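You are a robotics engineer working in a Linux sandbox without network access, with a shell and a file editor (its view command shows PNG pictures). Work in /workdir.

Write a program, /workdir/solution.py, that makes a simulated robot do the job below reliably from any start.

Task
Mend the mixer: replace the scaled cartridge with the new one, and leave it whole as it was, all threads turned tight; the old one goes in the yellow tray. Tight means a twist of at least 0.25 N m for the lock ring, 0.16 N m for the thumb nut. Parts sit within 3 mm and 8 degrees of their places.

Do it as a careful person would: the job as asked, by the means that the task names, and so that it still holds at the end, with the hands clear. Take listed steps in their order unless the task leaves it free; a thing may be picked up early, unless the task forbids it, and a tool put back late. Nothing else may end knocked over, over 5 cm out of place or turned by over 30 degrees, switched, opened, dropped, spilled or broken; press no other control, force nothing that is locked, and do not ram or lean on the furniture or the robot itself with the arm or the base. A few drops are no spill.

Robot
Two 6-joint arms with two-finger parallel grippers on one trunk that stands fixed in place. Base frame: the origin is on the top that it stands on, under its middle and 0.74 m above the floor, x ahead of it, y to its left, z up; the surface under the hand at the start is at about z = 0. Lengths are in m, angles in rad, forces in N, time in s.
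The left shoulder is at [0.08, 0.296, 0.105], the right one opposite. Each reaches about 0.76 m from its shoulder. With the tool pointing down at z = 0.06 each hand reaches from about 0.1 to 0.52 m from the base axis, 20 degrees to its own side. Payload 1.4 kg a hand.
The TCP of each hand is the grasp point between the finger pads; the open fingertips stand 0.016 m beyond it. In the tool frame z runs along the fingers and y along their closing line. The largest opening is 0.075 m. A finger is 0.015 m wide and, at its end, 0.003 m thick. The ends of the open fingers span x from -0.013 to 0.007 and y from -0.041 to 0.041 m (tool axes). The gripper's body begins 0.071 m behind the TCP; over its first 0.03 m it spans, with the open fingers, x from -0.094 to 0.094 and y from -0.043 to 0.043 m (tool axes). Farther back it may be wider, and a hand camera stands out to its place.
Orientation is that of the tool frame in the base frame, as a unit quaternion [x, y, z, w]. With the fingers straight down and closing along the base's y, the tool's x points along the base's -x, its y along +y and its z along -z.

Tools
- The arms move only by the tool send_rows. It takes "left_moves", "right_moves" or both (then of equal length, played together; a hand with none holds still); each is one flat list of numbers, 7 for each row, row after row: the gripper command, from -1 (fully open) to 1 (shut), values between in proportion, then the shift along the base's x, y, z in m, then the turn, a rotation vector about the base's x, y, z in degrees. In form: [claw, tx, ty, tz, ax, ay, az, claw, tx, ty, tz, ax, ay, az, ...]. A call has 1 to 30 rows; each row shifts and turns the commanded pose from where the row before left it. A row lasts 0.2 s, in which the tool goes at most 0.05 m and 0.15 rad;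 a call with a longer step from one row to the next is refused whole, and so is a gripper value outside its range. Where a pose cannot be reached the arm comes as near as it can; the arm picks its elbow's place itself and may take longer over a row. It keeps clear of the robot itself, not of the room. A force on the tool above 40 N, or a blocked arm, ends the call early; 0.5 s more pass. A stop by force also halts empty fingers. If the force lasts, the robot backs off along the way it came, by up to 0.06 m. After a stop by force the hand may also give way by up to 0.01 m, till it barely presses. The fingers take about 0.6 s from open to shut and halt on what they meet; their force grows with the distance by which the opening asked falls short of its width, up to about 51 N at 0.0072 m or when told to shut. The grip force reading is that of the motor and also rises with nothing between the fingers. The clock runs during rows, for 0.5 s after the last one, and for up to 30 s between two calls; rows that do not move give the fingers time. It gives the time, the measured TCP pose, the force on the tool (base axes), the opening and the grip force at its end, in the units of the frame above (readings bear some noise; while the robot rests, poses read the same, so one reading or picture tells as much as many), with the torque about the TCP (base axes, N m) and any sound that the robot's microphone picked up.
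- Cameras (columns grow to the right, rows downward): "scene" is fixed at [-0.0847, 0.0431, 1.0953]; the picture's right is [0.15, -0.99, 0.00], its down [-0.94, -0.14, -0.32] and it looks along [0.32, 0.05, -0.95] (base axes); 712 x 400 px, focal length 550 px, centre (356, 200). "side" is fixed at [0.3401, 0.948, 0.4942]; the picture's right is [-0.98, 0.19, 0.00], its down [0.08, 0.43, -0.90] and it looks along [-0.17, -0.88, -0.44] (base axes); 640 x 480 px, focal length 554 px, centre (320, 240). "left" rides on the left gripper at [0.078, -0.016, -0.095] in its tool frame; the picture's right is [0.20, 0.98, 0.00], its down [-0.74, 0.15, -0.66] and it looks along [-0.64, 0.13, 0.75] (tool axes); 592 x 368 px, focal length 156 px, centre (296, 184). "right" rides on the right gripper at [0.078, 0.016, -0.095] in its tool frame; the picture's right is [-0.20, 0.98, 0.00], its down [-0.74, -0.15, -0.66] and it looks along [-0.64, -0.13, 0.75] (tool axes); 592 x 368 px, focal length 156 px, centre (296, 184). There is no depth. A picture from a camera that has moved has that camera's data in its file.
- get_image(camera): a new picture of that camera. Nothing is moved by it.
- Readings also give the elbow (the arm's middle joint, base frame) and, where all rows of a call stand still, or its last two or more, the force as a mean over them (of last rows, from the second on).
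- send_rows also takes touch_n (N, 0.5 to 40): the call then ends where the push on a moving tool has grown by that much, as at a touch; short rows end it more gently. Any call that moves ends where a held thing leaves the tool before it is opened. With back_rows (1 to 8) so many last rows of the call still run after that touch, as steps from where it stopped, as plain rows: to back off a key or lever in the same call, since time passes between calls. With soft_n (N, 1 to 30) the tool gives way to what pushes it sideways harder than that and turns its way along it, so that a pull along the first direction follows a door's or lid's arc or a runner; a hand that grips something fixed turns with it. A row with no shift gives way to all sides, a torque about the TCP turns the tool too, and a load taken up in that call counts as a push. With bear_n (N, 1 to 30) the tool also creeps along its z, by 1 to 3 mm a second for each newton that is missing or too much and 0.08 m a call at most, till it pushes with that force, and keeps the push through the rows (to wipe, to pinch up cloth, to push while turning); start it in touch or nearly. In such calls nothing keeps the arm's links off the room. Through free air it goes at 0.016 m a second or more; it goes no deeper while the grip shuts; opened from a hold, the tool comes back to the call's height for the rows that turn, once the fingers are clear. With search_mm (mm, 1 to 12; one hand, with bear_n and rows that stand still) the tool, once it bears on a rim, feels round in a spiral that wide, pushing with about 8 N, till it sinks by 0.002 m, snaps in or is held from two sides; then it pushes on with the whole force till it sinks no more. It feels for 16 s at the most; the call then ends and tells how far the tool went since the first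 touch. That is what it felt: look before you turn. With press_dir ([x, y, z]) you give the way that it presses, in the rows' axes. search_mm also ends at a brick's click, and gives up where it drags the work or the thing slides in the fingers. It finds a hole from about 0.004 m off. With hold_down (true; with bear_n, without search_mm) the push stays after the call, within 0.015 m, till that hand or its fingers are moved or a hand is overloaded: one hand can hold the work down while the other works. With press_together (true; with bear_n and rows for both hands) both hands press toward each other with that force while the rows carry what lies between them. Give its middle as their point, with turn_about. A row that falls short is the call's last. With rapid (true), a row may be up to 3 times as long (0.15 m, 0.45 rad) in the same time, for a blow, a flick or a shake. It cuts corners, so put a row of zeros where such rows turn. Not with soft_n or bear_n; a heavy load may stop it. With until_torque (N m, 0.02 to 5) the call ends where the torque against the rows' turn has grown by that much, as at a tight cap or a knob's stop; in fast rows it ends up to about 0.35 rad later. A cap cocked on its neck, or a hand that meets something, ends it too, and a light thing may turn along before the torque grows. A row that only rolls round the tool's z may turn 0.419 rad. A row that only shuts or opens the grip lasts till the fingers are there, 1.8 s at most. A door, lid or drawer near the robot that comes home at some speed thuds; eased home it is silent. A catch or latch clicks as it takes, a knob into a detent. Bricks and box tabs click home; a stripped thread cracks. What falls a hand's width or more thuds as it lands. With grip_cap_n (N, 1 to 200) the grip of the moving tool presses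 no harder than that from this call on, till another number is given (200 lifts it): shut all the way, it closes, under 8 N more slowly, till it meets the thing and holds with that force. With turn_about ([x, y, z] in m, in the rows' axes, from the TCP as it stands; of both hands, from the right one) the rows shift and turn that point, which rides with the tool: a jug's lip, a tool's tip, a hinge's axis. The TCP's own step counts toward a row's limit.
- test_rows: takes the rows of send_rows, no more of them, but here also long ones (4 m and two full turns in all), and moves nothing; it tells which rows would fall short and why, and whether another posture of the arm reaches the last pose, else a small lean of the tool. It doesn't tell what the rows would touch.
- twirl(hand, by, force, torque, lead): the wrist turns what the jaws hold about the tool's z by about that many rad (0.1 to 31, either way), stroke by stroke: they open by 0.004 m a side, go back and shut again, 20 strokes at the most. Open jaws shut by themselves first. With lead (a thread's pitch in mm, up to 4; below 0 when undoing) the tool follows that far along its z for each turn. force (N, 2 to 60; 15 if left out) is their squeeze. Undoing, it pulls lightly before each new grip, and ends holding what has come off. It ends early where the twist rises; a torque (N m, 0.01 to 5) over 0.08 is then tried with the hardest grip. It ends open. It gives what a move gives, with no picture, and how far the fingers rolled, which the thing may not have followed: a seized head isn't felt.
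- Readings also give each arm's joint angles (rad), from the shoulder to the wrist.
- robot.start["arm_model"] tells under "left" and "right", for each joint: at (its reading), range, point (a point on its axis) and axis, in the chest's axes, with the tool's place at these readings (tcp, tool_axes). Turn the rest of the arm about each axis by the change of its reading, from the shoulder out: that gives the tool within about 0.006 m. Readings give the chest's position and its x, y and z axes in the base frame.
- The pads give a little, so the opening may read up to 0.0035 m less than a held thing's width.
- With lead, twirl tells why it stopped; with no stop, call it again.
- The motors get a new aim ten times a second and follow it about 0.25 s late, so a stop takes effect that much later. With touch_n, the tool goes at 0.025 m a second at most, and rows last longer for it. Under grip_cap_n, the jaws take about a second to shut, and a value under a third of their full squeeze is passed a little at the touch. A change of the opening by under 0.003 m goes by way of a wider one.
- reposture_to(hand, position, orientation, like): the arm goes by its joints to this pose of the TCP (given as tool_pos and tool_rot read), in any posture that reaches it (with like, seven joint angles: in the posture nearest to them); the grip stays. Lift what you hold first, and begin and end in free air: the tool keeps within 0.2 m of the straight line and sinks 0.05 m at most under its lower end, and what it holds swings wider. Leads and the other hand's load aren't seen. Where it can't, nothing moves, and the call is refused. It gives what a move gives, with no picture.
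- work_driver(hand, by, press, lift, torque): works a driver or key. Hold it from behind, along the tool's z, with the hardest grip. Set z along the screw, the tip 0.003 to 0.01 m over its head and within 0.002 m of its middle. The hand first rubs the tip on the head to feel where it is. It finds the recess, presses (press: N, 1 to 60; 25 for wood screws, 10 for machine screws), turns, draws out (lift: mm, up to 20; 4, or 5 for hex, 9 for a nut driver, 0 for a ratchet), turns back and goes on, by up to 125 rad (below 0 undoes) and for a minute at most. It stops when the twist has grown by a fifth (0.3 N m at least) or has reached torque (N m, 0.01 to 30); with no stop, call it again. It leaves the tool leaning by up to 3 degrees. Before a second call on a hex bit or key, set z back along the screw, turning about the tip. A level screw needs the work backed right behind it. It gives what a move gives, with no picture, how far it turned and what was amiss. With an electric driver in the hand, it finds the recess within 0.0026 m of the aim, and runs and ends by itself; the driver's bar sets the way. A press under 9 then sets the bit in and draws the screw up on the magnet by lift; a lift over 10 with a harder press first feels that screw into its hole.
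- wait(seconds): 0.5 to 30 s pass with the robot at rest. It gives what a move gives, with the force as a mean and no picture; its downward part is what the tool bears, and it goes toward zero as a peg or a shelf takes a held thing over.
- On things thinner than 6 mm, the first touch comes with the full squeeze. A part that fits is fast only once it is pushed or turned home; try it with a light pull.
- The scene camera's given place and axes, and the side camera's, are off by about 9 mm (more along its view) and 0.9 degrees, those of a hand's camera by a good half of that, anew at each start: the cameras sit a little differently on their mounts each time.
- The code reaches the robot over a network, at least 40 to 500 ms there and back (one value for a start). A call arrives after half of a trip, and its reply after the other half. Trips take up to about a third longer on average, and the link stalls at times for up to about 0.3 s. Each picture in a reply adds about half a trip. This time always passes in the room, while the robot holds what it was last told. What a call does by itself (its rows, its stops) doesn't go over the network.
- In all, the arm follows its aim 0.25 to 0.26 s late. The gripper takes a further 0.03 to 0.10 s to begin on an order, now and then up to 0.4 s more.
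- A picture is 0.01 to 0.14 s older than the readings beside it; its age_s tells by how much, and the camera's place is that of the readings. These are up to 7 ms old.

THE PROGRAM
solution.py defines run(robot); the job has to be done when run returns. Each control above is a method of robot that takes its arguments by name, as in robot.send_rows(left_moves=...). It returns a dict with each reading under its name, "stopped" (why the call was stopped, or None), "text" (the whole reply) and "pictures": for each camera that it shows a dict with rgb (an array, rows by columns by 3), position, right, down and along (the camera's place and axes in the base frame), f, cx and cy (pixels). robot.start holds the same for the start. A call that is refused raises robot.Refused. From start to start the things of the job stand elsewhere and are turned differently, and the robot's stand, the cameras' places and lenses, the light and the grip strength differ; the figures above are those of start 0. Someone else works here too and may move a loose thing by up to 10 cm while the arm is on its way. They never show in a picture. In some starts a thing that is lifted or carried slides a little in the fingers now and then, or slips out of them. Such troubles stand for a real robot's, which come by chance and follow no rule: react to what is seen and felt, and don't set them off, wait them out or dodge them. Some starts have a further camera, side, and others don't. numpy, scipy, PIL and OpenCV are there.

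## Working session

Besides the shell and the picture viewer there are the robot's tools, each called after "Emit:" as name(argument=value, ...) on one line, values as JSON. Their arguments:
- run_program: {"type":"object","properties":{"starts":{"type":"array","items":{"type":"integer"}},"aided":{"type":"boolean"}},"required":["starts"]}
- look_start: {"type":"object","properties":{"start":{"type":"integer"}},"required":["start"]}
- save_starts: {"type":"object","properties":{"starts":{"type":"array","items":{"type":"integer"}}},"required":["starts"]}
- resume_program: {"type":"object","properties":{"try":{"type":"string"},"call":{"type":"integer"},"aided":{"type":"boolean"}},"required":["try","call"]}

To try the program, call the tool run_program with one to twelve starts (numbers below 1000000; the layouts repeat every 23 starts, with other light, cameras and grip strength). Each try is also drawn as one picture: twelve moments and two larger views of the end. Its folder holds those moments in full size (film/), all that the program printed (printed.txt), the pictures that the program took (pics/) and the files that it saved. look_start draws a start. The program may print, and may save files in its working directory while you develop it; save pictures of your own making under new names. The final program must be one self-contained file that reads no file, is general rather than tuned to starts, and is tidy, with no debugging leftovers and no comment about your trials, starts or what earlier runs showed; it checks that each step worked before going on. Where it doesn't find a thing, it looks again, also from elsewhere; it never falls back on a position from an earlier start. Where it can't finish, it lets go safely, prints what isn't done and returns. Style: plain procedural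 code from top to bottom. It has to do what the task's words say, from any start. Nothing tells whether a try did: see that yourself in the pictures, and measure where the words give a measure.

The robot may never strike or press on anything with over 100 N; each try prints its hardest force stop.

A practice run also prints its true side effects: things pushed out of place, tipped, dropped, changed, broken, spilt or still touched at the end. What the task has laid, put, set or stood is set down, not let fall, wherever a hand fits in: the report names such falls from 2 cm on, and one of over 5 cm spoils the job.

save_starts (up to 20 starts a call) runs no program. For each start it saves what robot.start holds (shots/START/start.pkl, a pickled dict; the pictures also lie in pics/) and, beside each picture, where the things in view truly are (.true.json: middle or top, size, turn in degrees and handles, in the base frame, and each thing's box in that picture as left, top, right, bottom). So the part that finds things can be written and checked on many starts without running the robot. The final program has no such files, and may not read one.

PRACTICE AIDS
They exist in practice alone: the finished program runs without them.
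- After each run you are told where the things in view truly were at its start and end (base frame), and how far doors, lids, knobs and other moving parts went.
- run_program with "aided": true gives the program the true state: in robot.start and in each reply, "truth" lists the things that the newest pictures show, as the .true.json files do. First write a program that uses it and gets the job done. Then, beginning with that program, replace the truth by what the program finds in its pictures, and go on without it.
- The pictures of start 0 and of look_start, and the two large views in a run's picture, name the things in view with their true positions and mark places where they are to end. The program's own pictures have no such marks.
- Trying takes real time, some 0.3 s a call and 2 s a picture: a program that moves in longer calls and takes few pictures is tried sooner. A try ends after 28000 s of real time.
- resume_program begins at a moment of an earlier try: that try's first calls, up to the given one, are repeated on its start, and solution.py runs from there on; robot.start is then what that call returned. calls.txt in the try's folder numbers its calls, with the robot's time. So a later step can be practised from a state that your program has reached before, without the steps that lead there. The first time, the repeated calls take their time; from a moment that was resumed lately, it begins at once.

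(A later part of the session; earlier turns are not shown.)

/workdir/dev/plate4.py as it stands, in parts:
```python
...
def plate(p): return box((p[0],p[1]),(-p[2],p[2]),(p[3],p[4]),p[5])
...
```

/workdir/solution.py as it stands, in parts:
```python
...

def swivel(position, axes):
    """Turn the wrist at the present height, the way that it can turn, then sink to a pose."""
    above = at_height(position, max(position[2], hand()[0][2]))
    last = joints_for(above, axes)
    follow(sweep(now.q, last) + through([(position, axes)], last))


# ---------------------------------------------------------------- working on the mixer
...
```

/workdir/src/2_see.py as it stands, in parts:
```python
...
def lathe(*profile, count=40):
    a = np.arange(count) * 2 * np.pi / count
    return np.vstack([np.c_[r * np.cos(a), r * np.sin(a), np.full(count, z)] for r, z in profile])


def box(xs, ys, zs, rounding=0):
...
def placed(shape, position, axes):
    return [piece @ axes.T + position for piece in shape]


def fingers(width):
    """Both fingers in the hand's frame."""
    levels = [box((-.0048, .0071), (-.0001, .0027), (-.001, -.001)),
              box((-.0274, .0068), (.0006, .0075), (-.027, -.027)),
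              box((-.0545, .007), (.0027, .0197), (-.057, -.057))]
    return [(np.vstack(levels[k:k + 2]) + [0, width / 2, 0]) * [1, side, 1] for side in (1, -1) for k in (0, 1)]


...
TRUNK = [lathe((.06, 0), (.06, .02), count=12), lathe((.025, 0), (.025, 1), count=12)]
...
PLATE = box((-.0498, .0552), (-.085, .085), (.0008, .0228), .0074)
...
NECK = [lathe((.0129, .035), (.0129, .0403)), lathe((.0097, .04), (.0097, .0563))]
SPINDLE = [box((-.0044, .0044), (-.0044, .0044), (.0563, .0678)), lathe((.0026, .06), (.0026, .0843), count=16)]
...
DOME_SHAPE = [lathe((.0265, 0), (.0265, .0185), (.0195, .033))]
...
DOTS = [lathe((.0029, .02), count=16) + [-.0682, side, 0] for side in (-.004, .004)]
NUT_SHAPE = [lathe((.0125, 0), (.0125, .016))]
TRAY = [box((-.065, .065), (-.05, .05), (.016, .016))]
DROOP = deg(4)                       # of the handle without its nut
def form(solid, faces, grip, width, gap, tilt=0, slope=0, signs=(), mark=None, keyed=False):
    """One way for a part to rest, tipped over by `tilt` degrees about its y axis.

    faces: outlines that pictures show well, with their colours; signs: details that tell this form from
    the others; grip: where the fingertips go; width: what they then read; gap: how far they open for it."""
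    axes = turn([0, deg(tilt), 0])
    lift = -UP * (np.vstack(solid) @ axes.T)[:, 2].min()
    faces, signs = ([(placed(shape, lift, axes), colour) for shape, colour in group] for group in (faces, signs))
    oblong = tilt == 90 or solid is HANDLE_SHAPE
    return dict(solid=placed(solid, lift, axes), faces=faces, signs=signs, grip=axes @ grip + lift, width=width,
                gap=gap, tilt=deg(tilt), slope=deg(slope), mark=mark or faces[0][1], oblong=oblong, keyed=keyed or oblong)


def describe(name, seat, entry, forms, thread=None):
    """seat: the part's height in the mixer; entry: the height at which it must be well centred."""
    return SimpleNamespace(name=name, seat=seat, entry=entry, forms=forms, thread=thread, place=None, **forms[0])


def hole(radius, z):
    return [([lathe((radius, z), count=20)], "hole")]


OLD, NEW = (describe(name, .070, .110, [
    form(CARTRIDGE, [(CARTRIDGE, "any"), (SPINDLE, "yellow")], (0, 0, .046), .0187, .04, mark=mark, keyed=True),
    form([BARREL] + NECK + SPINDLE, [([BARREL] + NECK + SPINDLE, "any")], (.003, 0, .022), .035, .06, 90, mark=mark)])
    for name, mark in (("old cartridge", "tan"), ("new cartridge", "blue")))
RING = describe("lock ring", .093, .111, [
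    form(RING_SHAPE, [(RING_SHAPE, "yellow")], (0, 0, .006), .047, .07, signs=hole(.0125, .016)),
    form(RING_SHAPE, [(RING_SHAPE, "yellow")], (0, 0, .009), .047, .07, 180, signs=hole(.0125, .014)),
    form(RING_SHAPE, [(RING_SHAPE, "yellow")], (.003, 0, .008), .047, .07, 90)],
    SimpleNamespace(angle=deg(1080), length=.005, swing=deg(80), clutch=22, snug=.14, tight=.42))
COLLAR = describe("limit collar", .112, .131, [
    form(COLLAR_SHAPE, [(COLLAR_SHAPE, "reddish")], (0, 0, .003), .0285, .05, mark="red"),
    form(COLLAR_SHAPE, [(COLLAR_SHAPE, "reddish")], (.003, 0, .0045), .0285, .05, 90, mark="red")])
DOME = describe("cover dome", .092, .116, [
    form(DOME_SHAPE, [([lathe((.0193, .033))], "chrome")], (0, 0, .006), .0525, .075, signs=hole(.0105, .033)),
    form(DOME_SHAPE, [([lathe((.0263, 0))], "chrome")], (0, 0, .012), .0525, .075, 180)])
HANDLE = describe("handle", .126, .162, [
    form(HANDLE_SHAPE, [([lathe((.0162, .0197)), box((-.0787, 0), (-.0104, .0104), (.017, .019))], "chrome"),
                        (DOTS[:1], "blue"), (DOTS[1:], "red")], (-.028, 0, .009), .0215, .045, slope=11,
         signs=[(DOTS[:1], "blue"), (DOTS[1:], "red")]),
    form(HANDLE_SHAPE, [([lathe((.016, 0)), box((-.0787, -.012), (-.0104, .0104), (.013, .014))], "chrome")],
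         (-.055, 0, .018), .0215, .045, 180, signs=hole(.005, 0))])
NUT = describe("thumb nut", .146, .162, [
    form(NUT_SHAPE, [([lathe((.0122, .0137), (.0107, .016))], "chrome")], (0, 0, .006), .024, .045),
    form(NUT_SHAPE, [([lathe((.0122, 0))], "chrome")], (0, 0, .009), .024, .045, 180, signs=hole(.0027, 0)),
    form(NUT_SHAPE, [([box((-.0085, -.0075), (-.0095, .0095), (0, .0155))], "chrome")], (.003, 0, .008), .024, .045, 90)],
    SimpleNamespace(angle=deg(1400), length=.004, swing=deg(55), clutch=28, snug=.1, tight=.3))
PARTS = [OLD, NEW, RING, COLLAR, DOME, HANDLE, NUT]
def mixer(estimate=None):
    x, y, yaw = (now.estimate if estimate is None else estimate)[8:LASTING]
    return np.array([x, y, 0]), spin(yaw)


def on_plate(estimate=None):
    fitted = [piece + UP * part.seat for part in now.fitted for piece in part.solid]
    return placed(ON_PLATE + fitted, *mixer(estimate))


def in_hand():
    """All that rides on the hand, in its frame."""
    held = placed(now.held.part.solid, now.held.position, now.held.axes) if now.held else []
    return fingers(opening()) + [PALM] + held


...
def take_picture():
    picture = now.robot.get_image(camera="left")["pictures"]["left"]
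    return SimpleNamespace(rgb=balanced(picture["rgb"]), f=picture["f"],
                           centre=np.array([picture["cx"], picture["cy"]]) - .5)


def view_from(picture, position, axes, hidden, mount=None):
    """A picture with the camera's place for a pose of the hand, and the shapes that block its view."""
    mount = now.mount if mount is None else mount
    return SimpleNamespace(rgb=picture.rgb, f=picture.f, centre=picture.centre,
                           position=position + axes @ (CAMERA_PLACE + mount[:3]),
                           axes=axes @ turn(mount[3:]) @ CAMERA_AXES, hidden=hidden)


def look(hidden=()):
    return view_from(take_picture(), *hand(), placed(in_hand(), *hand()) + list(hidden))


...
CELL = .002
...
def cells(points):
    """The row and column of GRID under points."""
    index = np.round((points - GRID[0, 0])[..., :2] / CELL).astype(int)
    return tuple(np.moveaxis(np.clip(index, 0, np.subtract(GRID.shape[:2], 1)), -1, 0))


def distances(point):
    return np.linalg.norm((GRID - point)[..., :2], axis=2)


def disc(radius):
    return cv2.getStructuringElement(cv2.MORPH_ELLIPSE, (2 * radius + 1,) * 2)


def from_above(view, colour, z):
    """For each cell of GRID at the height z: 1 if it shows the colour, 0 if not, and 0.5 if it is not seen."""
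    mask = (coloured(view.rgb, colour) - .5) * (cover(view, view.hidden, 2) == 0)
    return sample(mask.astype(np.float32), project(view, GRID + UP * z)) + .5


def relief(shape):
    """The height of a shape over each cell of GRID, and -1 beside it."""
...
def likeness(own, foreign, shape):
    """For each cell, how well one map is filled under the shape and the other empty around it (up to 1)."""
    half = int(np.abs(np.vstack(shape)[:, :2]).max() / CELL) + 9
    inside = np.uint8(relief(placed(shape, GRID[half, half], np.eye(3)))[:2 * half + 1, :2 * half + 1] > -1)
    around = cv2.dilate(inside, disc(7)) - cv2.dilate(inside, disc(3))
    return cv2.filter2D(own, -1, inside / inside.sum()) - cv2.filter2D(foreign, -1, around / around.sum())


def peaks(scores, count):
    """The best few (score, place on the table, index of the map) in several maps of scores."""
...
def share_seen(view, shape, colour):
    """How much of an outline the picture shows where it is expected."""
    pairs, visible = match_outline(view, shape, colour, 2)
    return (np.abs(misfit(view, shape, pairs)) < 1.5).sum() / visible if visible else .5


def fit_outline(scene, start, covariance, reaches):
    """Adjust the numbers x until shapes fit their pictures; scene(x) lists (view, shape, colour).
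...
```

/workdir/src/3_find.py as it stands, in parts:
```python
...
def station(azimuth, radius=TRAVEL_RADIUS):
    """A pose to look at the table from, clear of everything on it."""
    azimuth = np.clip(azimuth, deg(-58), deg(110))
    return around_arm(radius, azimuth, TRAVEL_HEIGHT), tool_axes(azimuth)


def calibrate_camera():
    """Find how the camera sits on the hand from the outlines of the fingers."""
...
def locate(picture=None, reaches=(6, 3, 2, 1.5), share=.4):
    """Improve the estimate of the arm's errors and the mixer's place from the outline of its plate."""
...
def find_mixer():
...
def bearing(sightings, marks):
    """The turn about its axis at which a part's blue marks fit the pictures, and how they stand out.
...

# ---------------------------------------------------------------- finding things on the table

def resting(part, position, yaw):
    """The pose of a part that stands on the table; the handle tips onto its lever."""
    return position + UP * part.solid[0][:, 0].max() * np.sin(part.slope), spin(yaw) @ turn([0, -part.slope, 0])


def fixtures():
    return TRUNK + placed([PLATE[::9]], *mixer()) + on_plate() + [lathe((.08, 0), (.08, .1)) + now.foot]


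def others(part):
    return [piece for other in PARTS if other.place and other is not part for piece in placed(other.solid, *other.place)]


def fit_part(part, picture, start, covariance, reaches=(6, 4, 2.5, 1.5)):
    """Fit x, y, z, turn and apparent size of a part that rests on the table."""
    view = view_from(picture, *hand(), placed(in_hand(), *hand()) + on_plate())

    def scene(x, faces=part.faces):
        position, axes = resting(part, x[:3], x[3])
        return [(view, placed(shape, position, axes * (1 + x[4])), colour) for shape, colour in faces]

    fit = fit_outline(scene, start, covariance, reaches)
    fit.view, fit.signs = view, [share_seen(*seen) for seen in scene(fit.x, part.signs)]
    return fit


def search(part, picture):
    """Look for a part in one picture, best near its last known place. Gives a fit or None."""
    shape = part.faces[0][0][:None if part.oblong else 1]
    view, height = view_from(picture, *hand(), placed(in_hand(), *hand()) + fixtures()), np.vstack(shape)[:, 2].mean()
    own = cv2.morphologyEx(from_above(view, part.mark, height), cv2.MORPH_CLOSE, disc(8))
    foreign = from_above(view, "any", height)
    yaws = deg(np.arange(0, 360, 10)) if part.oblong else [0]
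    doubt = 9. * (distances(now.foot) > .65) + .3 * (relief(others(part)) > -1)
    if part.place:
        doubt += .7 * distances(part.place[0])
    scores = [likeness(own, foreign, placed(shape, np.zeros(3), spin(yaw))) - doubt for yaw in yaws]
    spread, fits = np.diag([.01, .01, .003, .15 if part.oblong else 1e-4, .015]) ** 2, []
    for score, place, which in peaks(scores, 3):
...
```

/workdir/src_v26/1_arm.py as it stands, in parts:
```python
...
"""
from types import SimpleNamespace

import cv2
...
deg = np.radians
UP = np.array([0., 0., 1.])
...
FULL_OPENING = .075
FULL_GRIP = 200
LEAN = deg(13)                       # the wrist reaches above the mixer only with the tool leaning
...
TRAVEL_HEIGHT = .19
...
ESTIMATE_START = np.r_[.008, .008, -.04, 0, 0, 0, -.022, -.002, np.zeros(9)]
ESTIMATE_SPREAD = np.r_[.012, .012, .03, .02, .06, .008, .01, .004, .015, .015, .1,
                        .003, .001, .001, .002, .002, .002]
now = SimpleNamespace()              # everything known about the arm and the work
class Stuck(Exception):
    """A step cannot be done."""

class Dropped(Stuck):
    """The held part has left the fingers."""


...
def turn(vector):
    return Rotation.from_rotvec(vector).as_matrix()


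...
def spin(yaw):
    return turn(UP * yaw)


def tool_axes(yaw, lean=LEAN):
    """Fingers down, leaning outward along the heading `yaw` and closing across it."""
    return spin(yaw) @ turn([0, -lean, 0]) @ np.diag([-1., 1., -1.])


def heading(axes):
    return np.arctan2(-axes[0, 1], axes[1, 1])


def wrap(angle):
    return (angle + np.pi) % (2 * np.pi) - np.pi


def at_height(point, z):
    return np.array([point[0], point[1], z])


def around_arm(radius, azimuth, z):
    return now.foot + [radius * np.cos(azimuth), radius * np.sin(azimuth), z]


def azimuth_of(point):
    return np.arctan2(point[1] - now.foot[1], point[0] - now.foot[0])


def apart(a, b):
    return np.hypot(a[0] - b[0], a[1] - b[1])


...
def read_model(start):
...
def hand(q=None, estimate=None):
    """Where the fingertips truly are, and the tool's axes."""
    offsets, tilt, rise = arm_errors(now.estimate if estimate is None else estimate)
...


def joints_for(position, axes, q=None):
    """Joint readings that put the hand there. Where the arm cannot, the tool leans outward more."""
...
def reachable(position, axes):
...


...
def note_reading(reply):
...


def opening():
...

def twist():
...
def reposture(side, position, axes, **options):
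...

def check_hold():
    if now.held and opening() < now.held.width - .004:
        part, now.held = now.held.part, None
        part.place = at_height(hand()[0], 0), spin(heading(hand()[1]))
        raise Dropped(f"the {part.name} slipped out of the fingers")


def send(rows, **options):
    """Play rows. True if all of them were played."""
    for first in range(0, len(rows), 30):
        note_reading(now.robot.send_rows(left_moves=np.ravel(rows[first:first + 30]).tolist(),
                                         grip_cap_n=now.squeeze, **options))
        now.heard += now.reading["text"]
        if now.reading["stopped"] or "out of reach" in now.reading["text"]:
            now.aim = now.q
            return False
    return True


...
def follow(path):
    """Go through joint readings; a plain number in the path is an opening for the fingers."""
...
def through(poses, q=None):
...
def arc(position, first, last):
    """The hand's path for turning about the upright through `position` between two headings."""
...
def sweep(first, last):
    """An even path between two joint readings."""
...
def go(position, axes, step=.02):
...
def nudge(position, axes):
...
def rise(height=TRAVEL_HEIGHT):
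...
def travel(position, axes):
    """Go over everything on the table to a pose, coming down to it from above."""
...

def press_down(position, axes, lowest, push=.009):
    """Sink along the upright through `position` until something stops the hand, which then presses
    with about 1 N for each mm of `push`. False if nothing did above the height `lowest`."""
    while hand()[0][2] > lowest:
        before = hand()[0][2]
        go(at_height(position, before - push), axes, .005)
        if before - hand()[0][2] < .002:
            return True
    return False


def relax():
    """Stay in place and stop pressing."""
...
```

View /workdir/v/a.png

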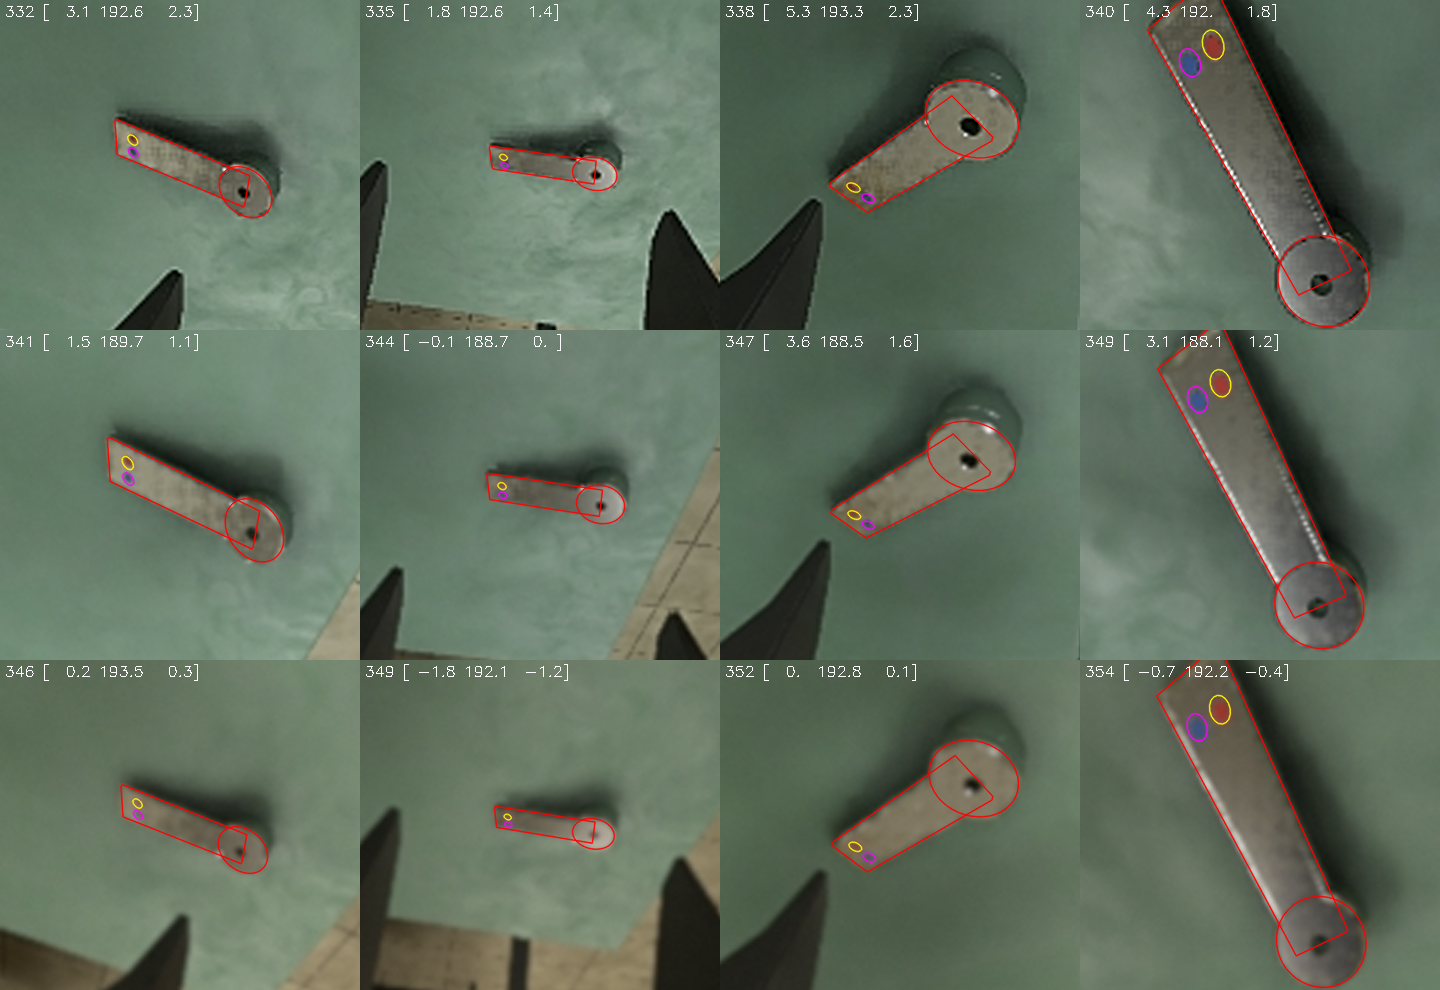

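```bash
cd /workdir && python3 - <<'E'
s=open('src/1_arm.py').read()
s=s.replace('''from types import SimpleNamespace
''','''from contextlib import suppress
from types import SimpleNamespace
''')
s=s.replace('''class Dropped(Stuck):
    """The held part has left the fingers."""''','''class Mishap(Stuck):
    """A step went wrong in a way that allows another try."""''')
a=s.index("def check_hold():"); b=s.index("def send(")
s=s[:a]+'''def check_hold():
    """Notice from the opening that the held part has slid far down the fingers, or out of them."""
    if now.held and opening() < now.held.width - .004:
        part, (p, r) = now.held.part, hand()
        if opening() > .002:
            now.held.width = opening()
            now.held.position -= r.T @ UP * (top(part.form.solid) - part.form.grip[2])
            raise Mishap(f"the {part.name} slid in the fingers")
        now.held, part.place = None, (at_height(p, 0), spin(heading(r)))
        raise Mishap(f"the {part.name} slipped out of the fingers")


'''+s[b:]
s=s.replace('''def press_down(position, axes, lowest, push=.009):''','''def press_down(position, axes, lowest=-.02, push=.0065):''')
s=s.replace('''    while hand()[0][2] > lowest:
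        before''','''    while hand()[0][2] > lowest:
        before''')
open('src/1_arm.py','w').write(s)

s=open('src/2_see.py').read()
s=s.replace('''def fingers(width):''','''def top(shape):
    return np.vstack(shape)[:, 2].max()


def fingers(width):''')
s=s.replace('''    return dict(solid=placed(solid, lift, axes), faces=faces, signs=signs, grip=axes @ grip + lift, width=width,
                gap=gap, tilt=deg(tilt), slope=deg(slope), mark=mark or faces[0][1], oblong=oblong, keyed=keyed or oblong)''',
'''    return SimpleNamespace(solid=placed(solid, lift, axes), faces=faces, signs=signs, mark=mark or faces[0][1],
                           grip=axes @ grip + lift, width=width, gap=gap, tilt=deg(tilt), slope=deg(slope),
                           oblong=oblong, keyed=keyed or oblong)''')
s=s.replace("forms=forms, thread=thread, place=None, **forms[0])","forms=forms, thread=thread)")
s=s.replace('''RING = describe("lock ring", .093, .111,''','''RING = describe("lock ring", .093, .119,''')
s=s.replace("(.003, 0, .0","(.004, 0, .0")
s=s.replace('''(-.055, 0, .018), .0215, .045, 180, signs=hole(.005, 0))])''','''(-.055, 0, .018), .0215, .045, 180)])''')
s=s.replace("for piece in part.solid]","for piece in part.form.solid]").replace("now.held.part.solid","now.held.part.form.solid")
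s=s.replace('''TRAY = [box((-.065, .065), (-.05, .05), (.016, .016))]''','''TRAY = [box((-.065, .065), (-.05, .05), (.007, .025))]''')
s=s.replace("/ visible if visible else .5","/ visible if visible > 7 else .5")
s=s.replace('''"""How much of an outline the picture shows where it is expected."""''','''"""How much of an outline the picture shows where it is expected; one half if it is too small to tell."""''')
open('src/2_see.py','w').write(s)

s=open('src/3_find.py').read()
a=s.index("# ---------------------------------------------------------------- finding things on the table")
s=s[:a]+'''# ---------------------------------------------------------------- finding things on the table

def resting(form, position, yaw):
    """The pose of a part that rests on the table; the handle tips onto its lever."""
    return position + UP * form.solid[0][:, 0].max() * np.sin(form.slope), spin(yaw) @ turn([0, -form.slope, 0])


def fixtures():
    return TRUNK + placed([PLATE[::9]], *mixer()) + on_plate() + [lathe((.08, 0), (.08, .1)) + now.foot]


def loose_things(but=None):
    parts = [piece for part in PARTS if part.place and part is not but for piece in placed(part.form.solid, *part.place)]
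    return parts + (placed(TRAY, *now.tray) if now.tray else [])


def fit_form(form, picture, start, covariance):
    """Fit x, y, z, turn and apparent size of a part that rests on the table. None if it is not there."""
    view = view_from(picture, *hand(), placed(in_hand(), *hand()) + on_plate())

    def scene(x, faces=form.faces):
        position, axes = resting(form, x[:3], x[3])
        return [(view, placed(shape, position, axes * (1 + x[4])), colour) for shape, colour in faces]

    fit = fit_outline(scene, start, covariance, (6, 4, 2.5, 1.5))
    fit.form, fit.view = form, view
    fit.score = fit.share + sum(share_seen(*seen) - .5 for seen in scene(fit.x, form.signs))
    return fit if fit.share > .2 and fit.count > 7 else None


def search(part, form, picture):
    """Look for a part in one picture, best near its last known place. Gives a fit or None."""
    shape = form.faces[0][0][:None if form.oblong else 1]
    view, height = view_from(picture, *hand(), placed(in_hand(), *hand()) + fixtures()), np.vstack(shape)[:, 2].mean()
    own = cv2.morphologyEx(from_above(view, form.mark, height), cv2.MORPH_CLOSE, disc(8))
    foreign = from_above(view, "any", height)
    yaws = deg(np.arange(0, 360, 10)) if form.oblong else [0]
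    doubt = 9. * (distances(now.foot) > .65) + .5 * (relief(loose_things(part)) > -1)
    if part.place:
        doubt += distances(part.place[0])
    scores = [likeness(own, foreign, placed(shape, np.zeros(3), spin(yaw))) - doubt for yaw in yaws]
    spread, fits = np.diag([.01, .01, .004, .15 if form.oblong else 1e-4, .015]) ** 2, []
    for score, place, which in peaks(scores, 3):
        fit = score > .25 and fit_form(form, picture, np.r_[place[:2], 0, yaws[which], 0], spread)
        if fit:
            fit.rank = score + fit.share
            fits.append(fit)
    return max(fits, key=lambda fit: fit.rank, default=None)


def track(fit, picture):
    """Improve a fit with a new picture. None if the part is no longer there."""
    drift = np.diag([.001, .001, .0004, .005 * fit.form.oblong, .003]) ** 2
    return fit_form(fit.form, picture, fit.x, fit.covariance + drift)


def adopt(part, fit):
    part.form, part.place = fit.form, resting(fit.form, fit.x[:3], fit.x[3])


def find(part, forms):
    """Look for a part from where it should be in view, then from all around."""
    first = azimuth_of(part.place[0]) if part.place else deg(-55)
    around = sorted(deg([-55, -20, 20, 60, 100]), key=lambda azimuth: abs(azimuth - first))
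    for azimuth, radius in zip([first, first + .4, first - .4] + around, [.25, .2, .26, .2, .26, .2, .26, .2]):
        travel(*station(azimuth, radius))
        picture = take_picture()
        fits = [fit for fit in (search(part, form, picture) for form in forms) if fit and fit.rank > .8]
        if fits:
            return adopt(part, max(fits, key=lambda fit: fit.rank))
    raise Mishap(f"the {part.name} is not to be seen")


def close_views(part, forms):
    """Up to three poses of the hand just over a part, which see it from different sides."""
    position, axes = part.place
    yaw, lean = choose_grip(part)
    middle, lean = position + axes @ part.form.grip, np.clip(lean, LEAN, deg(29))
    yaw = azimuth_of(middle) + np.clip(wrap(heading(axes) + yaw - azimuth_of(middle)), -deg(45), deg(45))
    turns = [tool_axes(yaw + side, lean) for side in deg([0, -60, 60])]
    heights, point = surroundings(part, .012), at_height(middle, max(top(form.solid) for form in forms) + .022)
    while point[2] < TRAVEL_HEIGHT - .02 and not all(clear(point, r, part.form.gap, heights) for r in turns):
        point[2] += .02
    turns = [r for r in turns if clear(point, r, part.form.gap, heights) and reachable(point, r)]
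    return [(point, r) for r in turns or [tool_axes(azimuth_of(middle), max(lean, deg(21)))]]


def inspect(part, forms):
    """Find a part and look at it closely. Gives the fit of the best of these forms, or None if it has gone."""
    find(part, forms)
    fits, scores, views = None, np.zeros(len(forms)), []
    for pose in close_views(part, forms):
        (swivel if fits else travel)(*pose)
        picture = take_picture()
        fits = [track(fits[k], picture) if fits and fits[k] else search(part, form, picture)
                for k, form in enumerate(forms)]
        scores += [fit.score if fit else 0 for fit in fits]
        views += [(fits[0].view, fits[0].x[:3])] if fits[0] else []
    fit = fits[scores.argmax()]
    if fit and fit.form is NEW.forms[0]:
        for view, position in views:
            view.hidden += placed(NECK + SPINDLE, position, np.eye(3))
        fit.x[3], _ = bearing(views, box((-.0194, -.0184), (-.0008, .0008), (.035, .035)))
        fit.covariance[3, 3] = deg(5) ** 2
    if fit:
        adopt(part, fit)
    return fit


def see_tray():
    """Look for the tray in one picture, and note its place if it is there."""
    yellow, yaws = from_above(look(on_plate()), "yellow", TRAY[0][:, 2].mean()), deg(np.arange(0, 180, 10))
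    scores = [likeness(yellow, yellow, placed(TRAY, np.zeros(3), spin(yaw))) - (distances(now.foot) > .72)
              for yaw in yaws]
    score, place, which = next(peaks(scores, 1))
    if score > .45:
        now.tray = place, spin(yaws[which])
    return score > .45


def find_tray():
    for azimuth in deg([-55, -35, -15, 15, 50]):
        travel(*station(azimuth))
        if see_tray():
            return
    raise Stuck("the yellow tray is not to be seen")


def free_spot(footprint):
    """A place on the free side of the arm with room around some points (their x pointing away from the arm)."""
    for azimuth, least in zip(deg([75, 95, 55, 75]), (.035, .035, .035, .015)):
        travel(*station(azimuth))
        free = cv2.medianBlur(np.uint8(from_above(look(), "table", 0) > .6), 5)
        room = cv2.distanceTransform(free * (relief(fixtures() + loose_things()) < 0), cv2.DIST_L2, 5) * CELL
        options = []
        for radius in np.arange(.22, .37, .02):
            for angle in azimuth + deg(np.arange(-32, 33, 4)):
                spot = around_arm(radius, angle, 0)
                space = min(room[cells(footprint @ spin(angle).T + spot)].min(), .07)
                options.append((space - .02 * abs(radius - .28) - .002 * angle, spot))
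        score, spot = max(options, key=lambda option: option[0])
        if score > least:
            return spot
    raise Stuck("there is no free place on the table")


# ---------------------------------------------------------------- choosing a grip

LEANS = [LEAN, deg(21), deg(29), deg(37)]
LEAN_BACK = deg(-24)
UNFIT = 10


def surroundings(part, margin):
    """The height of all that the hand must keep clear of when it goes for a part, grown by a margin."""
    return cv2.dilate(relief(fixtures() + loose_things(part)), disc(round(margin / CELL))) + margin


def clear(position, axes, gap, heights):
    edges = [piece[:8] + (piece[8:] - piece[:8]) * t for piece in fingers(gap) for t in np.linspace(0, 1, 6)]
    points = np.vstack(edges + [lathe((.1, -.085), (.07, -.085), (.04, -.085), (.1, -.15))]) @ axes.T + position
    return np.all(points[:, 2] > heights[cells(points)])


def lean_for_tray():
    point = now.tray[0] + OLD.forms[0].grip
    return next((lean for lean in LEANS if all(reachable(at_height(point, z), tool_axes(azimuth_of(point), lean))
                                               for z in (point[2], .12))), LEANS[-1])


def awkwardness(part, yaw, lean):
    """How ill a grip, given relative to the part, suits what comes next. UNFIT means that it needs another."""
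    if part.form.tilt:
        tips = lean in (LEAN_BACK, LEANS[-1]) and not (part.form.oblong and (yaw == 0) != (lean < 0))
        return 0 if tips else UNFIT
    if part is OLD:
        return 0 if lean >= now.tray_lean else UNFIT
    roll = abs(wrap(heading(mixer()[1]) + yaw - azimuth_of(mixer()[0]))) * part.form.keyed
    return roll ** 2 if lean == LEAN and roll < deg(62) else UNFIT


def choose_grip(part):
    """The heading and lean of the hand relative to a part on the table."""
    form, (position, axes) = part.form, part.place
    point, costs = position + axes @ form.grip, {}
    wide, narrow = surroundings(part, .01), surroundings(part, .004)
    for lean in LEANS + [LEAN_BACK] * bool(form.tilt):
        for yaw in deg([0, 180] if form.oblong else np.arange(-180, 180, 10)):
            r = axes @ tool_axes(yaw, lean)
            cramped = 0 if clear(point, r, form.gap, wide) else 3 if clear(point, r, form.gap, narrow) else 30
            roll = wrap(heading(r) - azimuth_of(point))
            costs[yaw, lean] = roll ** 2 + 2 * abs(lean) + awkwardness(part, yaw, lean) + cramped
    for option in sorted(costs, key=costs.get):
        if reachable(point, axes @ tool_axes(*option)):
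            return option
    raise Stuck(f"the {part.name} is out of reach")
'''
open('src/3_find.py','w').write(s)

s=open('src/1_arm.py').read()
s=s.replace('''def press_down(''','''def swivel(position, axes):
    """Turn the wrist at the present height, the way that it can turn, then sink to a pose."""
    last = joints_for(at_height(position, max(position[2], hand()[0][2])), axes)
    follow(sweep(now.q, last) + through([(position, axes)], last))


def press_down(''',1)
open('src/1_arm.py','w').write(s)
E
cat > src/4_job.py <<'E'


# ---------------------------------------------------------------- holding parts

def close_on(part, squeeze=FULL_GRIP, wider=.003):
    grip(0, squeeze)
    return -.003 < opening() - part.form.width < wider


def hold(part, position, axes):
    """Note that the fingers have a part that has this pose."""
    p, r = hand()
    if not part.form.keyed:
        axes = spin(heading(r))
    now.held = SimpleNamespace(part=part, width=opening(), position=r.T @ (position - p) * [1, 0, 1],
                               axes=r.T @ axes, turn=wrap(heading(r) - heading(axes)))
    part.place = None


def holding(position, axes):
    """The pose of the hand that gives the held part this pose."""
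    r = axes @ now.held.axes.T
    return position - r @ now.held.position, r


def held_pose():
    p, r = hand()
    return p + r @ now.held.position, r @ now.held.axes


def let_go(gap):
    now.held = None
    relax()
    grip(gap)
    rise()


def set_down(position, axes, move=travel):
    """Lower the held part until it stands, and leave it there."""
    part, (p, r) = now.held.part, holding(position, axes)
    move(p + UP * .014, r)
    if not press_down(p, r):
        raise Stuck(f"there is nothing to set the {part.name} on")
    position, axes = held_pose()
    part.place = position, axes if part.form.keyed else np.eye(3)
    let_go(part.form.gap)


def park(yaw=0):
    """Set the held part on a free spot, turned as nearly as can be by `yaw` from the line to the arm."""
    form = now.held.part.form
    yaw = (np.clip(wrap(yaw + now.held.turn), -deg(100), deg(100)) if form.keyed else 0) - now.held.turn
    spot = free_spot(np.vstack(form.solid) @ spin(yaw).T)
    set_down(*resting(form, spot, azimuth_of(spot) + yaw))


def feel_table(fit, position, axes):
    """Touch the table beside a part. That tells its height, which pictures confuse with its distance."""
    if press_down(position, axes):
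        relax()
        p, r = hand()
        height = (np.vstack(fingers(opening())) @ r.T + p)[:, 2].min() - .0015
        gain = fit.covariance[2] / (fit.covariance[2, 2] + .0004 ** 2)
        fit.x, fit.covariance = fit.x + gain * (height - fit.x[2]), fit.covariance - np.outer(gain, fit.covariance[2])


def reach_for(part, fit):
    """Bring the open fingers around a part, watching it. Gives the grip, or None if the part has gone."""
    form, (yaw, lean) = part.form, choose_grip(part)

    def pose(height=0):
        position, axes = resting(form, fit.x[:3], fit.x[3])
        return position + axes @ form.grip + UP * height, axes @ tool_axes(yaw, lean)

    swivel(*pose(top(form.solid) + .015 - form.grip[2]))
    fit = track(fit, take_picture())
    if not fit:
        return None
    go(*pose(.003), .008)
    if top(form.solid) < .05:
        feel_table(fit, *pose())
    nudge(*pose())
    fit = track(fit, take_picture())
    if not fit:
        return None
    adopt(part, fit)
    return yaw, lean


def pick_up(part):
    """Take a part from the table. True if the grip suits what is to be done with it."""
    for _ in range(3):
        rise()
        grip(part.form.gap)
        fit = inspect(part, [part.form])
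        chosen = fit and reach_for(part, fit)
        if chosen and close_on(part):
            hold(part, *part.place)
            rise()
            return awkwardness(part, *chosen) < UNFIT
        grip(part.form.gap)
    raise Mishap(f"the {part.name} cannot be picked up")


def fetch(part):
    """Take a part from the table, moving it to a better spot first if need be."""
    for _ in range(3):
        if pick_up(part):
            return
        park(-azimuth_of(mixer()[0]) * (part is NEW))
    raise Mishap(f"there is no good grip on the {part.name}")


# ---------------------------------------------------------------- standing up what has fallen over

def tip_upright():
    """Turn the held part as far as the wrist can, then pinch it lightly and roll it upright on the table."""
    part, up = now.held.part, now.held.axes[:, 2]
    way = np.sign(-up[0])
    lean, roll = way * deg(35), -way * deg(80)
    r, pad = tool_axes(roll, lean), np.array([0, 0, -.004])
    points = (np.vstack(placed(part.form.solid, now.held.position, now.held.axes)) - pad) @ r.T
    left = part.form.tilt - np.arccos((r @ up)[2]) - deg(12)
    steps = int(left / deg(6)) + 1
    step, path = turn(-way * r[:, 1] * left / steps), [-UP * points[:, 2].min() - r @ pad]
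    for _ in range(steps):
        edge = points[points[:, 2].argmin()]
        path.append(path[-1] + edge - step @ edge - UP * .003 / steps)
        points = points @ step.T
    path = np.array(path) - at_height((path[0] + path[-1]) / 2, 0)
    spot = free_spot(np.vstack([path, path[-1] + points]))
    axes = spin(azimuth_of(spot))
    path, r = path @ axes.T + spot, axes @ r
    travel(path[0] + UP * .014, r)
    press_down(path[0], r)
    now.held, part.place = None, (at_height(path[-1], 0), np.eye(3))
    grip(0, 5)
    path += UP * (hand()[0][2] - path[0][2] - .002)
    follow(through((point, r) for point in path))
    let_go(FULL_OPENING)


def stand_up(part):
    """Find a part that may have fallen over, and leave it upright."""
    for _ in range(6):
        grip(FULL_OPENING)
        if inspect(part, part.forms):
            if not part.form.tilt:
                return
            fetch(part)
            tip_upright()
    raise Stuck(f"the {part.name} cannot be stood up")


# ---------------------------------------------------------------- working on the mixer

def centre(pose, tries=3):
    """Bring the hand to the pose that pose() gives, correcting by looks at the plate."""
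    for _ in range(tries):
        locate()
        if apart(hand()[0], pose()[0]) < .0007 and abs(hand()[0][2] - pose()[0][2]) < .0015:
            return
        nudge(*pose())


def in_mixer(height, yaw=0):
    base, axes = mixer()
    return base + UP * height, axes @ spin(yaw)


def rest_height(part):
    """The height of a part in the mixer before it is screwed down."""
    return part.seat + (part.thread.length if part.thread else 0)


def handle_turn():
    found, blueness = bearing([(look(), in_mixer(HANDLE.seat - .003)[0])], (DOTS[0] + DOTS[0].mean(0)) / 2)
    return wrap(found - heading(mixer()[1])) if blueness > .04 else 0


def grip_in_place(part, lean=LEAN, loose=False):
    """Grip a part on the mixer; a loose one may sit higher or askew. False if it is not there."""
    def seat():
        position, axes = in_mixer(rest_height(part), yaw)
        return position, axes @ turn([0, -DROOP * (part is HANDLE), 0])

    def pose(height):
        position, axes = seat()
        return position + axes @ part.form.grip + UP * height, axes @ tool_axes(roll, lean)

    yaw, roll = 0, 0 if part is HANDLE else azimuth_of(mixer()[0]) - heading(mixer()[1])
    grip(FULL_OPENING if loose else part.form.gap)
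    travel(*pose(.03))
    locate()
    if part is HANDLE:
        yaw = np.clip(handle_turn(), -1, 1)
        go(*pose(.03))
    go(*pose(0), .008)
    centre(lambda: pose(0), 2)
    if close_on(part, wider=.02 if loose else .003):
        hold(part, *seat())
    return bool(now.held)


def lift_off():
    p, r = hand()
    go(p + UP * .02, r, .004)
    rise()


def comes_off():
    """Pull lightly at what the fingers have; if it stays, ease back."""
    (p, r), width = hand(), opening()
    go(p + UP * .011, r, .006)
    if hand()[0][2] > p[2] + .005 and opening() > width - .003:
        return True
    if opening() > width - .003:
        go(p, r, .006)
    return False


def regrip(part, height, yaw, squeeze):
    """Open, turn the wrist back and grip a threaded part anew. Gives the point to turn about."""
    def point():
        return in_mixer(height)[0] + part.form.grip

    for _ in range(2):
        follow([part.form.gap] + arc(point(), heading(hand()[1]), yaw))
        centre(lambda: (point(), tool_axes(yaw)), 1)
        if close_on(part, squeeze):
            return point()
    part.place = mixer()
    now.fitted.remove(part)
    raise Mishap(f"the {part.name} is not on its thread")


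def unscrew(part):
    thread, middle = part.thread, azimuth_of(mixer()[0])
    first, last = middle - thread.swing, middle + thread.swing
    grip(part.form.gap)
    travel(in_mixer(part.seat + .02)[0] + part.form.grip, tool_axes(middle))
    locate()
    go(in_mixer(part.seat)[0] + part.form.grip, tool_axes(middle), .008)
    for turned in np.arange(0, 2 * thread.angle, 2 * thread.swing):
        height = part.seat + thread.length * min(turned / thread.angle, 1)
        follow(arc(regrip(part, height, first, FULL_GRIP), first, last))
        lift = in_mixer(height)[0] - hand()[0]
        if turned > thread.angle / 2 and comes_off():
            return hold(part, hand()[0] + lift, np.eye(3))
    raise Stuck(f"the {part.name} does not come off")


def take_off(part, lean=LEAN):
    if part.thread:
        unscrew(part)
    elif not grip_in_place(part, lean):
        raise Mishap(f"the {part.name} is not between the fingers")
    now.fitted.remove(part)
    lift_off()


def find_slot():
    """Turn the cartridge to and fro under a light push until its lug drops into the slot."""
    position, axes = held_pose()
    for yaw in deg([4, -4, 8, -8, 13, -13, 20, -20]):
        p, r = holding(position - UP * .007, spin(yaw) @ axes)
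        go(p, r)
        if held_pose()[0][2] < position[2] - .002:
            press_down(p, r, p[2] - .012)
            return


def takes_thread(part):
    """Give the held part its first turn, and try it with a light pull."""
    held, now.held = now.held, None
    first = heading(hand()[1])
    follow(arc(hand()[0] - UP * .002, first, first - 2 * part.thread.swing))
    relax()
    loose = comes_off()
    now.held = held
    check_hold()
    return not loose


def is_seated(part):
    """Whether the held part, which has come to a stop, is in its place; it is helped over the last bit."""
    def excess():
        return held_pose()[0][2] - rest_height(part)

    if part is NEW and .002 < excess() < .014:
        find_slot()
    if excess() < .008:
        press_down(*hand(), hand()[0][2] - .015, .014 if part is DOME else .009)
    relax()
    if part.thread:
        return excess() < .008 and takes_thread(part)
    return excess() < .0045


def lower_into_place(part):
    """Lower the held part onto its seat, trying a little to each side if it stops short."""
    yaw = 0 if part.form.keyed else azimuth_of(mixer()[0]) - heading(mixer()[1])
    yaw += part.thread.swing if part.thread else 0

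    def pose(height):
        position, axes = holding(*in_mixer(height, yaw))
        return position + spin(heading(axes)) @ [*shift, 0], axes

    shift, above = (0, 0), TRAVEL_HEIGHT - part.form.grip[2]
    travel(*pose(above))
    centre(lambda: pose(above - .012), 2)
    for shift in .0018 * np.array([(0, 0), (-1, 0), (1, 0), (0, 1), (0, -1), (-2, 0), (2, 0)]):
        go(*pose(part.entry), .006)
        centre(lambda: pose(part.entry))
        press_down(*pose(part.seat), pose(part.seat - .012)[0][2])
        if is_seated(part):
            return
        p, r = hand()
        go(at_height(p, max(p[2], pose(part.entry)[0][2]) + .006), r, .005)
    raise Mishap(f"the {part.name} does not go into its place")


def screw_down(part):
    """Turn a part down with a light grip that slips when it is snug, then tighten it with a hard one."""
    thread, middle = part.thread, azimuth_of(mixer()[0])
    first, last = middle + thread.swing, middle - thread.swing
    yaw, turned, idle = last, 2 * thread.swing, []
    while len(idle) < 6 or twist() < np.median(idle) + thread.snug:
        if turned > 1.6 * thread.angle:
            raise Stuck(f"the {part.name} does not come tight")
        if yaw < last + .01:
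            yaw = first
            point = regrip(part, part.seat + thread.length * max(1 - turned / thread.angle, 0), yaw, thread.clutch)
        step = min(yaw - last, deg(40))
        follow(arc(point - UP * .001, yaw, yaw - step))
        yaw, turned = yaw - step, turned + step
        idle.append(twist())
    for _ in range(3):
        relax()
        point = regrip(part, part.seat, middle + deg(25), FULL_GRIP)
        for yaw in np.arange(middle + deg(23), last, -deg(2)):
            follow(through([(point, tool_axes(yaw))]))
            if twist() > np.median(idle) + thread.tight:
                return
    raise Stuck(f"the {part.name} does not come tight")


def snap_home():
    """Press on the dome's top if it has not yet snapped on."""
    point, axes = in_mixer(DOME.seat + top(DOME_SHAPE))[0], tool_axes(azimuth_of(mixer()[0]))
    if "snap" not in now.heard:
        grip(.028)
        travel(point + UP * .012, axes)
        press_down(point, axes, point[2] - .006, .016)
        relax()
        if "snap" not in now.heard and hand()[0][2] > point[2] + .003:
            raise Mishap("the cover dome does not snap on")


# ---------------------------------------------------------------- the job

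def remove(part):
    if part in now.fitted:
        take_off(part)
        park()


def discard(part):
    """Take the old cartridge out and stand it in the tray."""
    find_tray()
    now.tray_lean = lean_for_tray()
    if part in now.fitted:
        take_off(part, now.tray_lean)
    else:
        fetch(part)
    for _ in range(4):
        before = now.tray[0]
        axes = spin(azimuth_of(before) - now.held.turn)
        travel(*holding(before + UP * .04, axes))
        if not see_tray():
            find_tray()
        elif apart(now.tray[0], before) < .03:
            return set_down((before + now.tray[0]) / 2 + UP * .004, axes, go)
    raise Mishap("the yellow tray is not where it was seen")


def put_on(part):
    fetch(part)
    now.heard = ""
    lower_into_place(part)
    now.held = None
    if part is DOME:
        let_go(part.form.gap)
        snap_home()
    now.fitted.append(part)
    if part.thread:
        screw_down(part)
    let_go(part.form.gap)


def straighten(part):
    """Turn the handle back over the spout if tightening the nut has dragged it along."""
    for _ in range(3):
        travel(in_mixer(TRAVEL_HEIGHT)[0] + mixer()[1] @ at_height(part.form.grip, 0), tool_axes(heading(mixer()[1])))
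        locate()
        if abs(handle_turn()) < deg(4.5):
            return
        if grip_in_place(part):
            go(*holding(held_pose()[0], spin(heading(mixer()[1]) - heading(held_pose()[1])) @ held_pose()[1]))
        let_go(part.form.gap)
    raise Stuck("the handle does not stay over the spout")


def recover(part):
    """After a mishap, leave the part upright on the table, unless it is still in its place."""
    if not now.held:
        at_mixer = apart(hand()[0], mixer()[0]) < .06
        let_go(FULL_OPENING)
        if part in now.fitted:
            return
        if at_mixer and not part.form.tilt:
            part.place = at_height(hand()[0], 0), np.eye(3)
            if not grip_in_place(part, loose=True):
                let_go(FULL_OPENING)
    if now.held:
        lift_off()
        park()
    stand_up(part)


def persist(step, part):
    for attempt in range(8):
        try:
            if attempt:
                recover(part)
            return step(part)
        except Mishap as mishap:
            print(f"Mishap: {mishap}.")
    raise Stuck(f"too many mishaps with the {part.name}")


def get_ready(robot):
    vars(now).update(robot=robot, estimate=ESTIMATE_START.copy(), covariance=np.diag(ESTIMATE_SPREAD ** 2),
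                     mount=np.zeros(6), friction=np.array([.006, .012, .015, .013, .01, .01]),
                     claw=-1., squeeze=FULL_GRIP, held=None, heard="", tray=None, tray_lean=LEAN,
                     fitted=[OLD, RING, COLLAR, DOME, HANDLE, NUT])
    for part in PARTS:
        part.form, part.place = part.forms[0], None
    read_model(robot.start)
    note_reading(robot.start)
    now.aim = now.q


def look_around():
    p, r = hand()
    go(at_height(p, .2), tool_axes(heading(r), deg(20)), .012)
    relax()
    reposture("right", [.2, -.44, .22], tool_axes(deg(-45), deg(20)))
    for azimuth in deg([70, 90, 50]):
        travel(*station(azimuth))
        if calibrate_camera():
            break
    find_mixer()


def withdraw():
    """Put down whatever is still held, and move the open hand clear."""
    with suppress(Stuck, now.robot.Refused):
        if now.held:
            park()
    with suppress(Stuck, now.robot.Refused):
        if now.held:
            now.held = None
            press_down(*hand())
        let_go(FULL_OPENING)
        travel(*station(deg(70)))


def run(robot):
    steps = [(remove, part) for part in (NUT, HANDLE, DOME, COLLAR, RING)] + [(discard, OLD)]
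    steps += [(put_on, part) for part in (NEW, RING, COLLAR, DOME, HANDLE, NUT)] + [(straighten, HANDLE)]
    get_ready(robot)
    try:
        look_around()
        while steps:
            persist(*steps[0])
            steps.pop(0)
        print("The mixer is mended.")
    except (Stuck, robot.Refused) as trouble:
        print(f"Stopped: {trouble}.")
        print("Not done:", ", ".join(f"{step.__name__.replace('_', ' ')} the {part.name}" for step, part in steps))
    withdraw()
E
sed -n 60,100p dev/mock.py
```

```text
_cg=choose_grip
def choose_grip(part):
    o=_cg(part)
    if part is NEW:print(' grip',np.degrees(o).round(),end=';')
    return o
rob=R();run(rob);print(S,'calls',rob.n,'pics',rob.pics,'t',round(rob.t))
```

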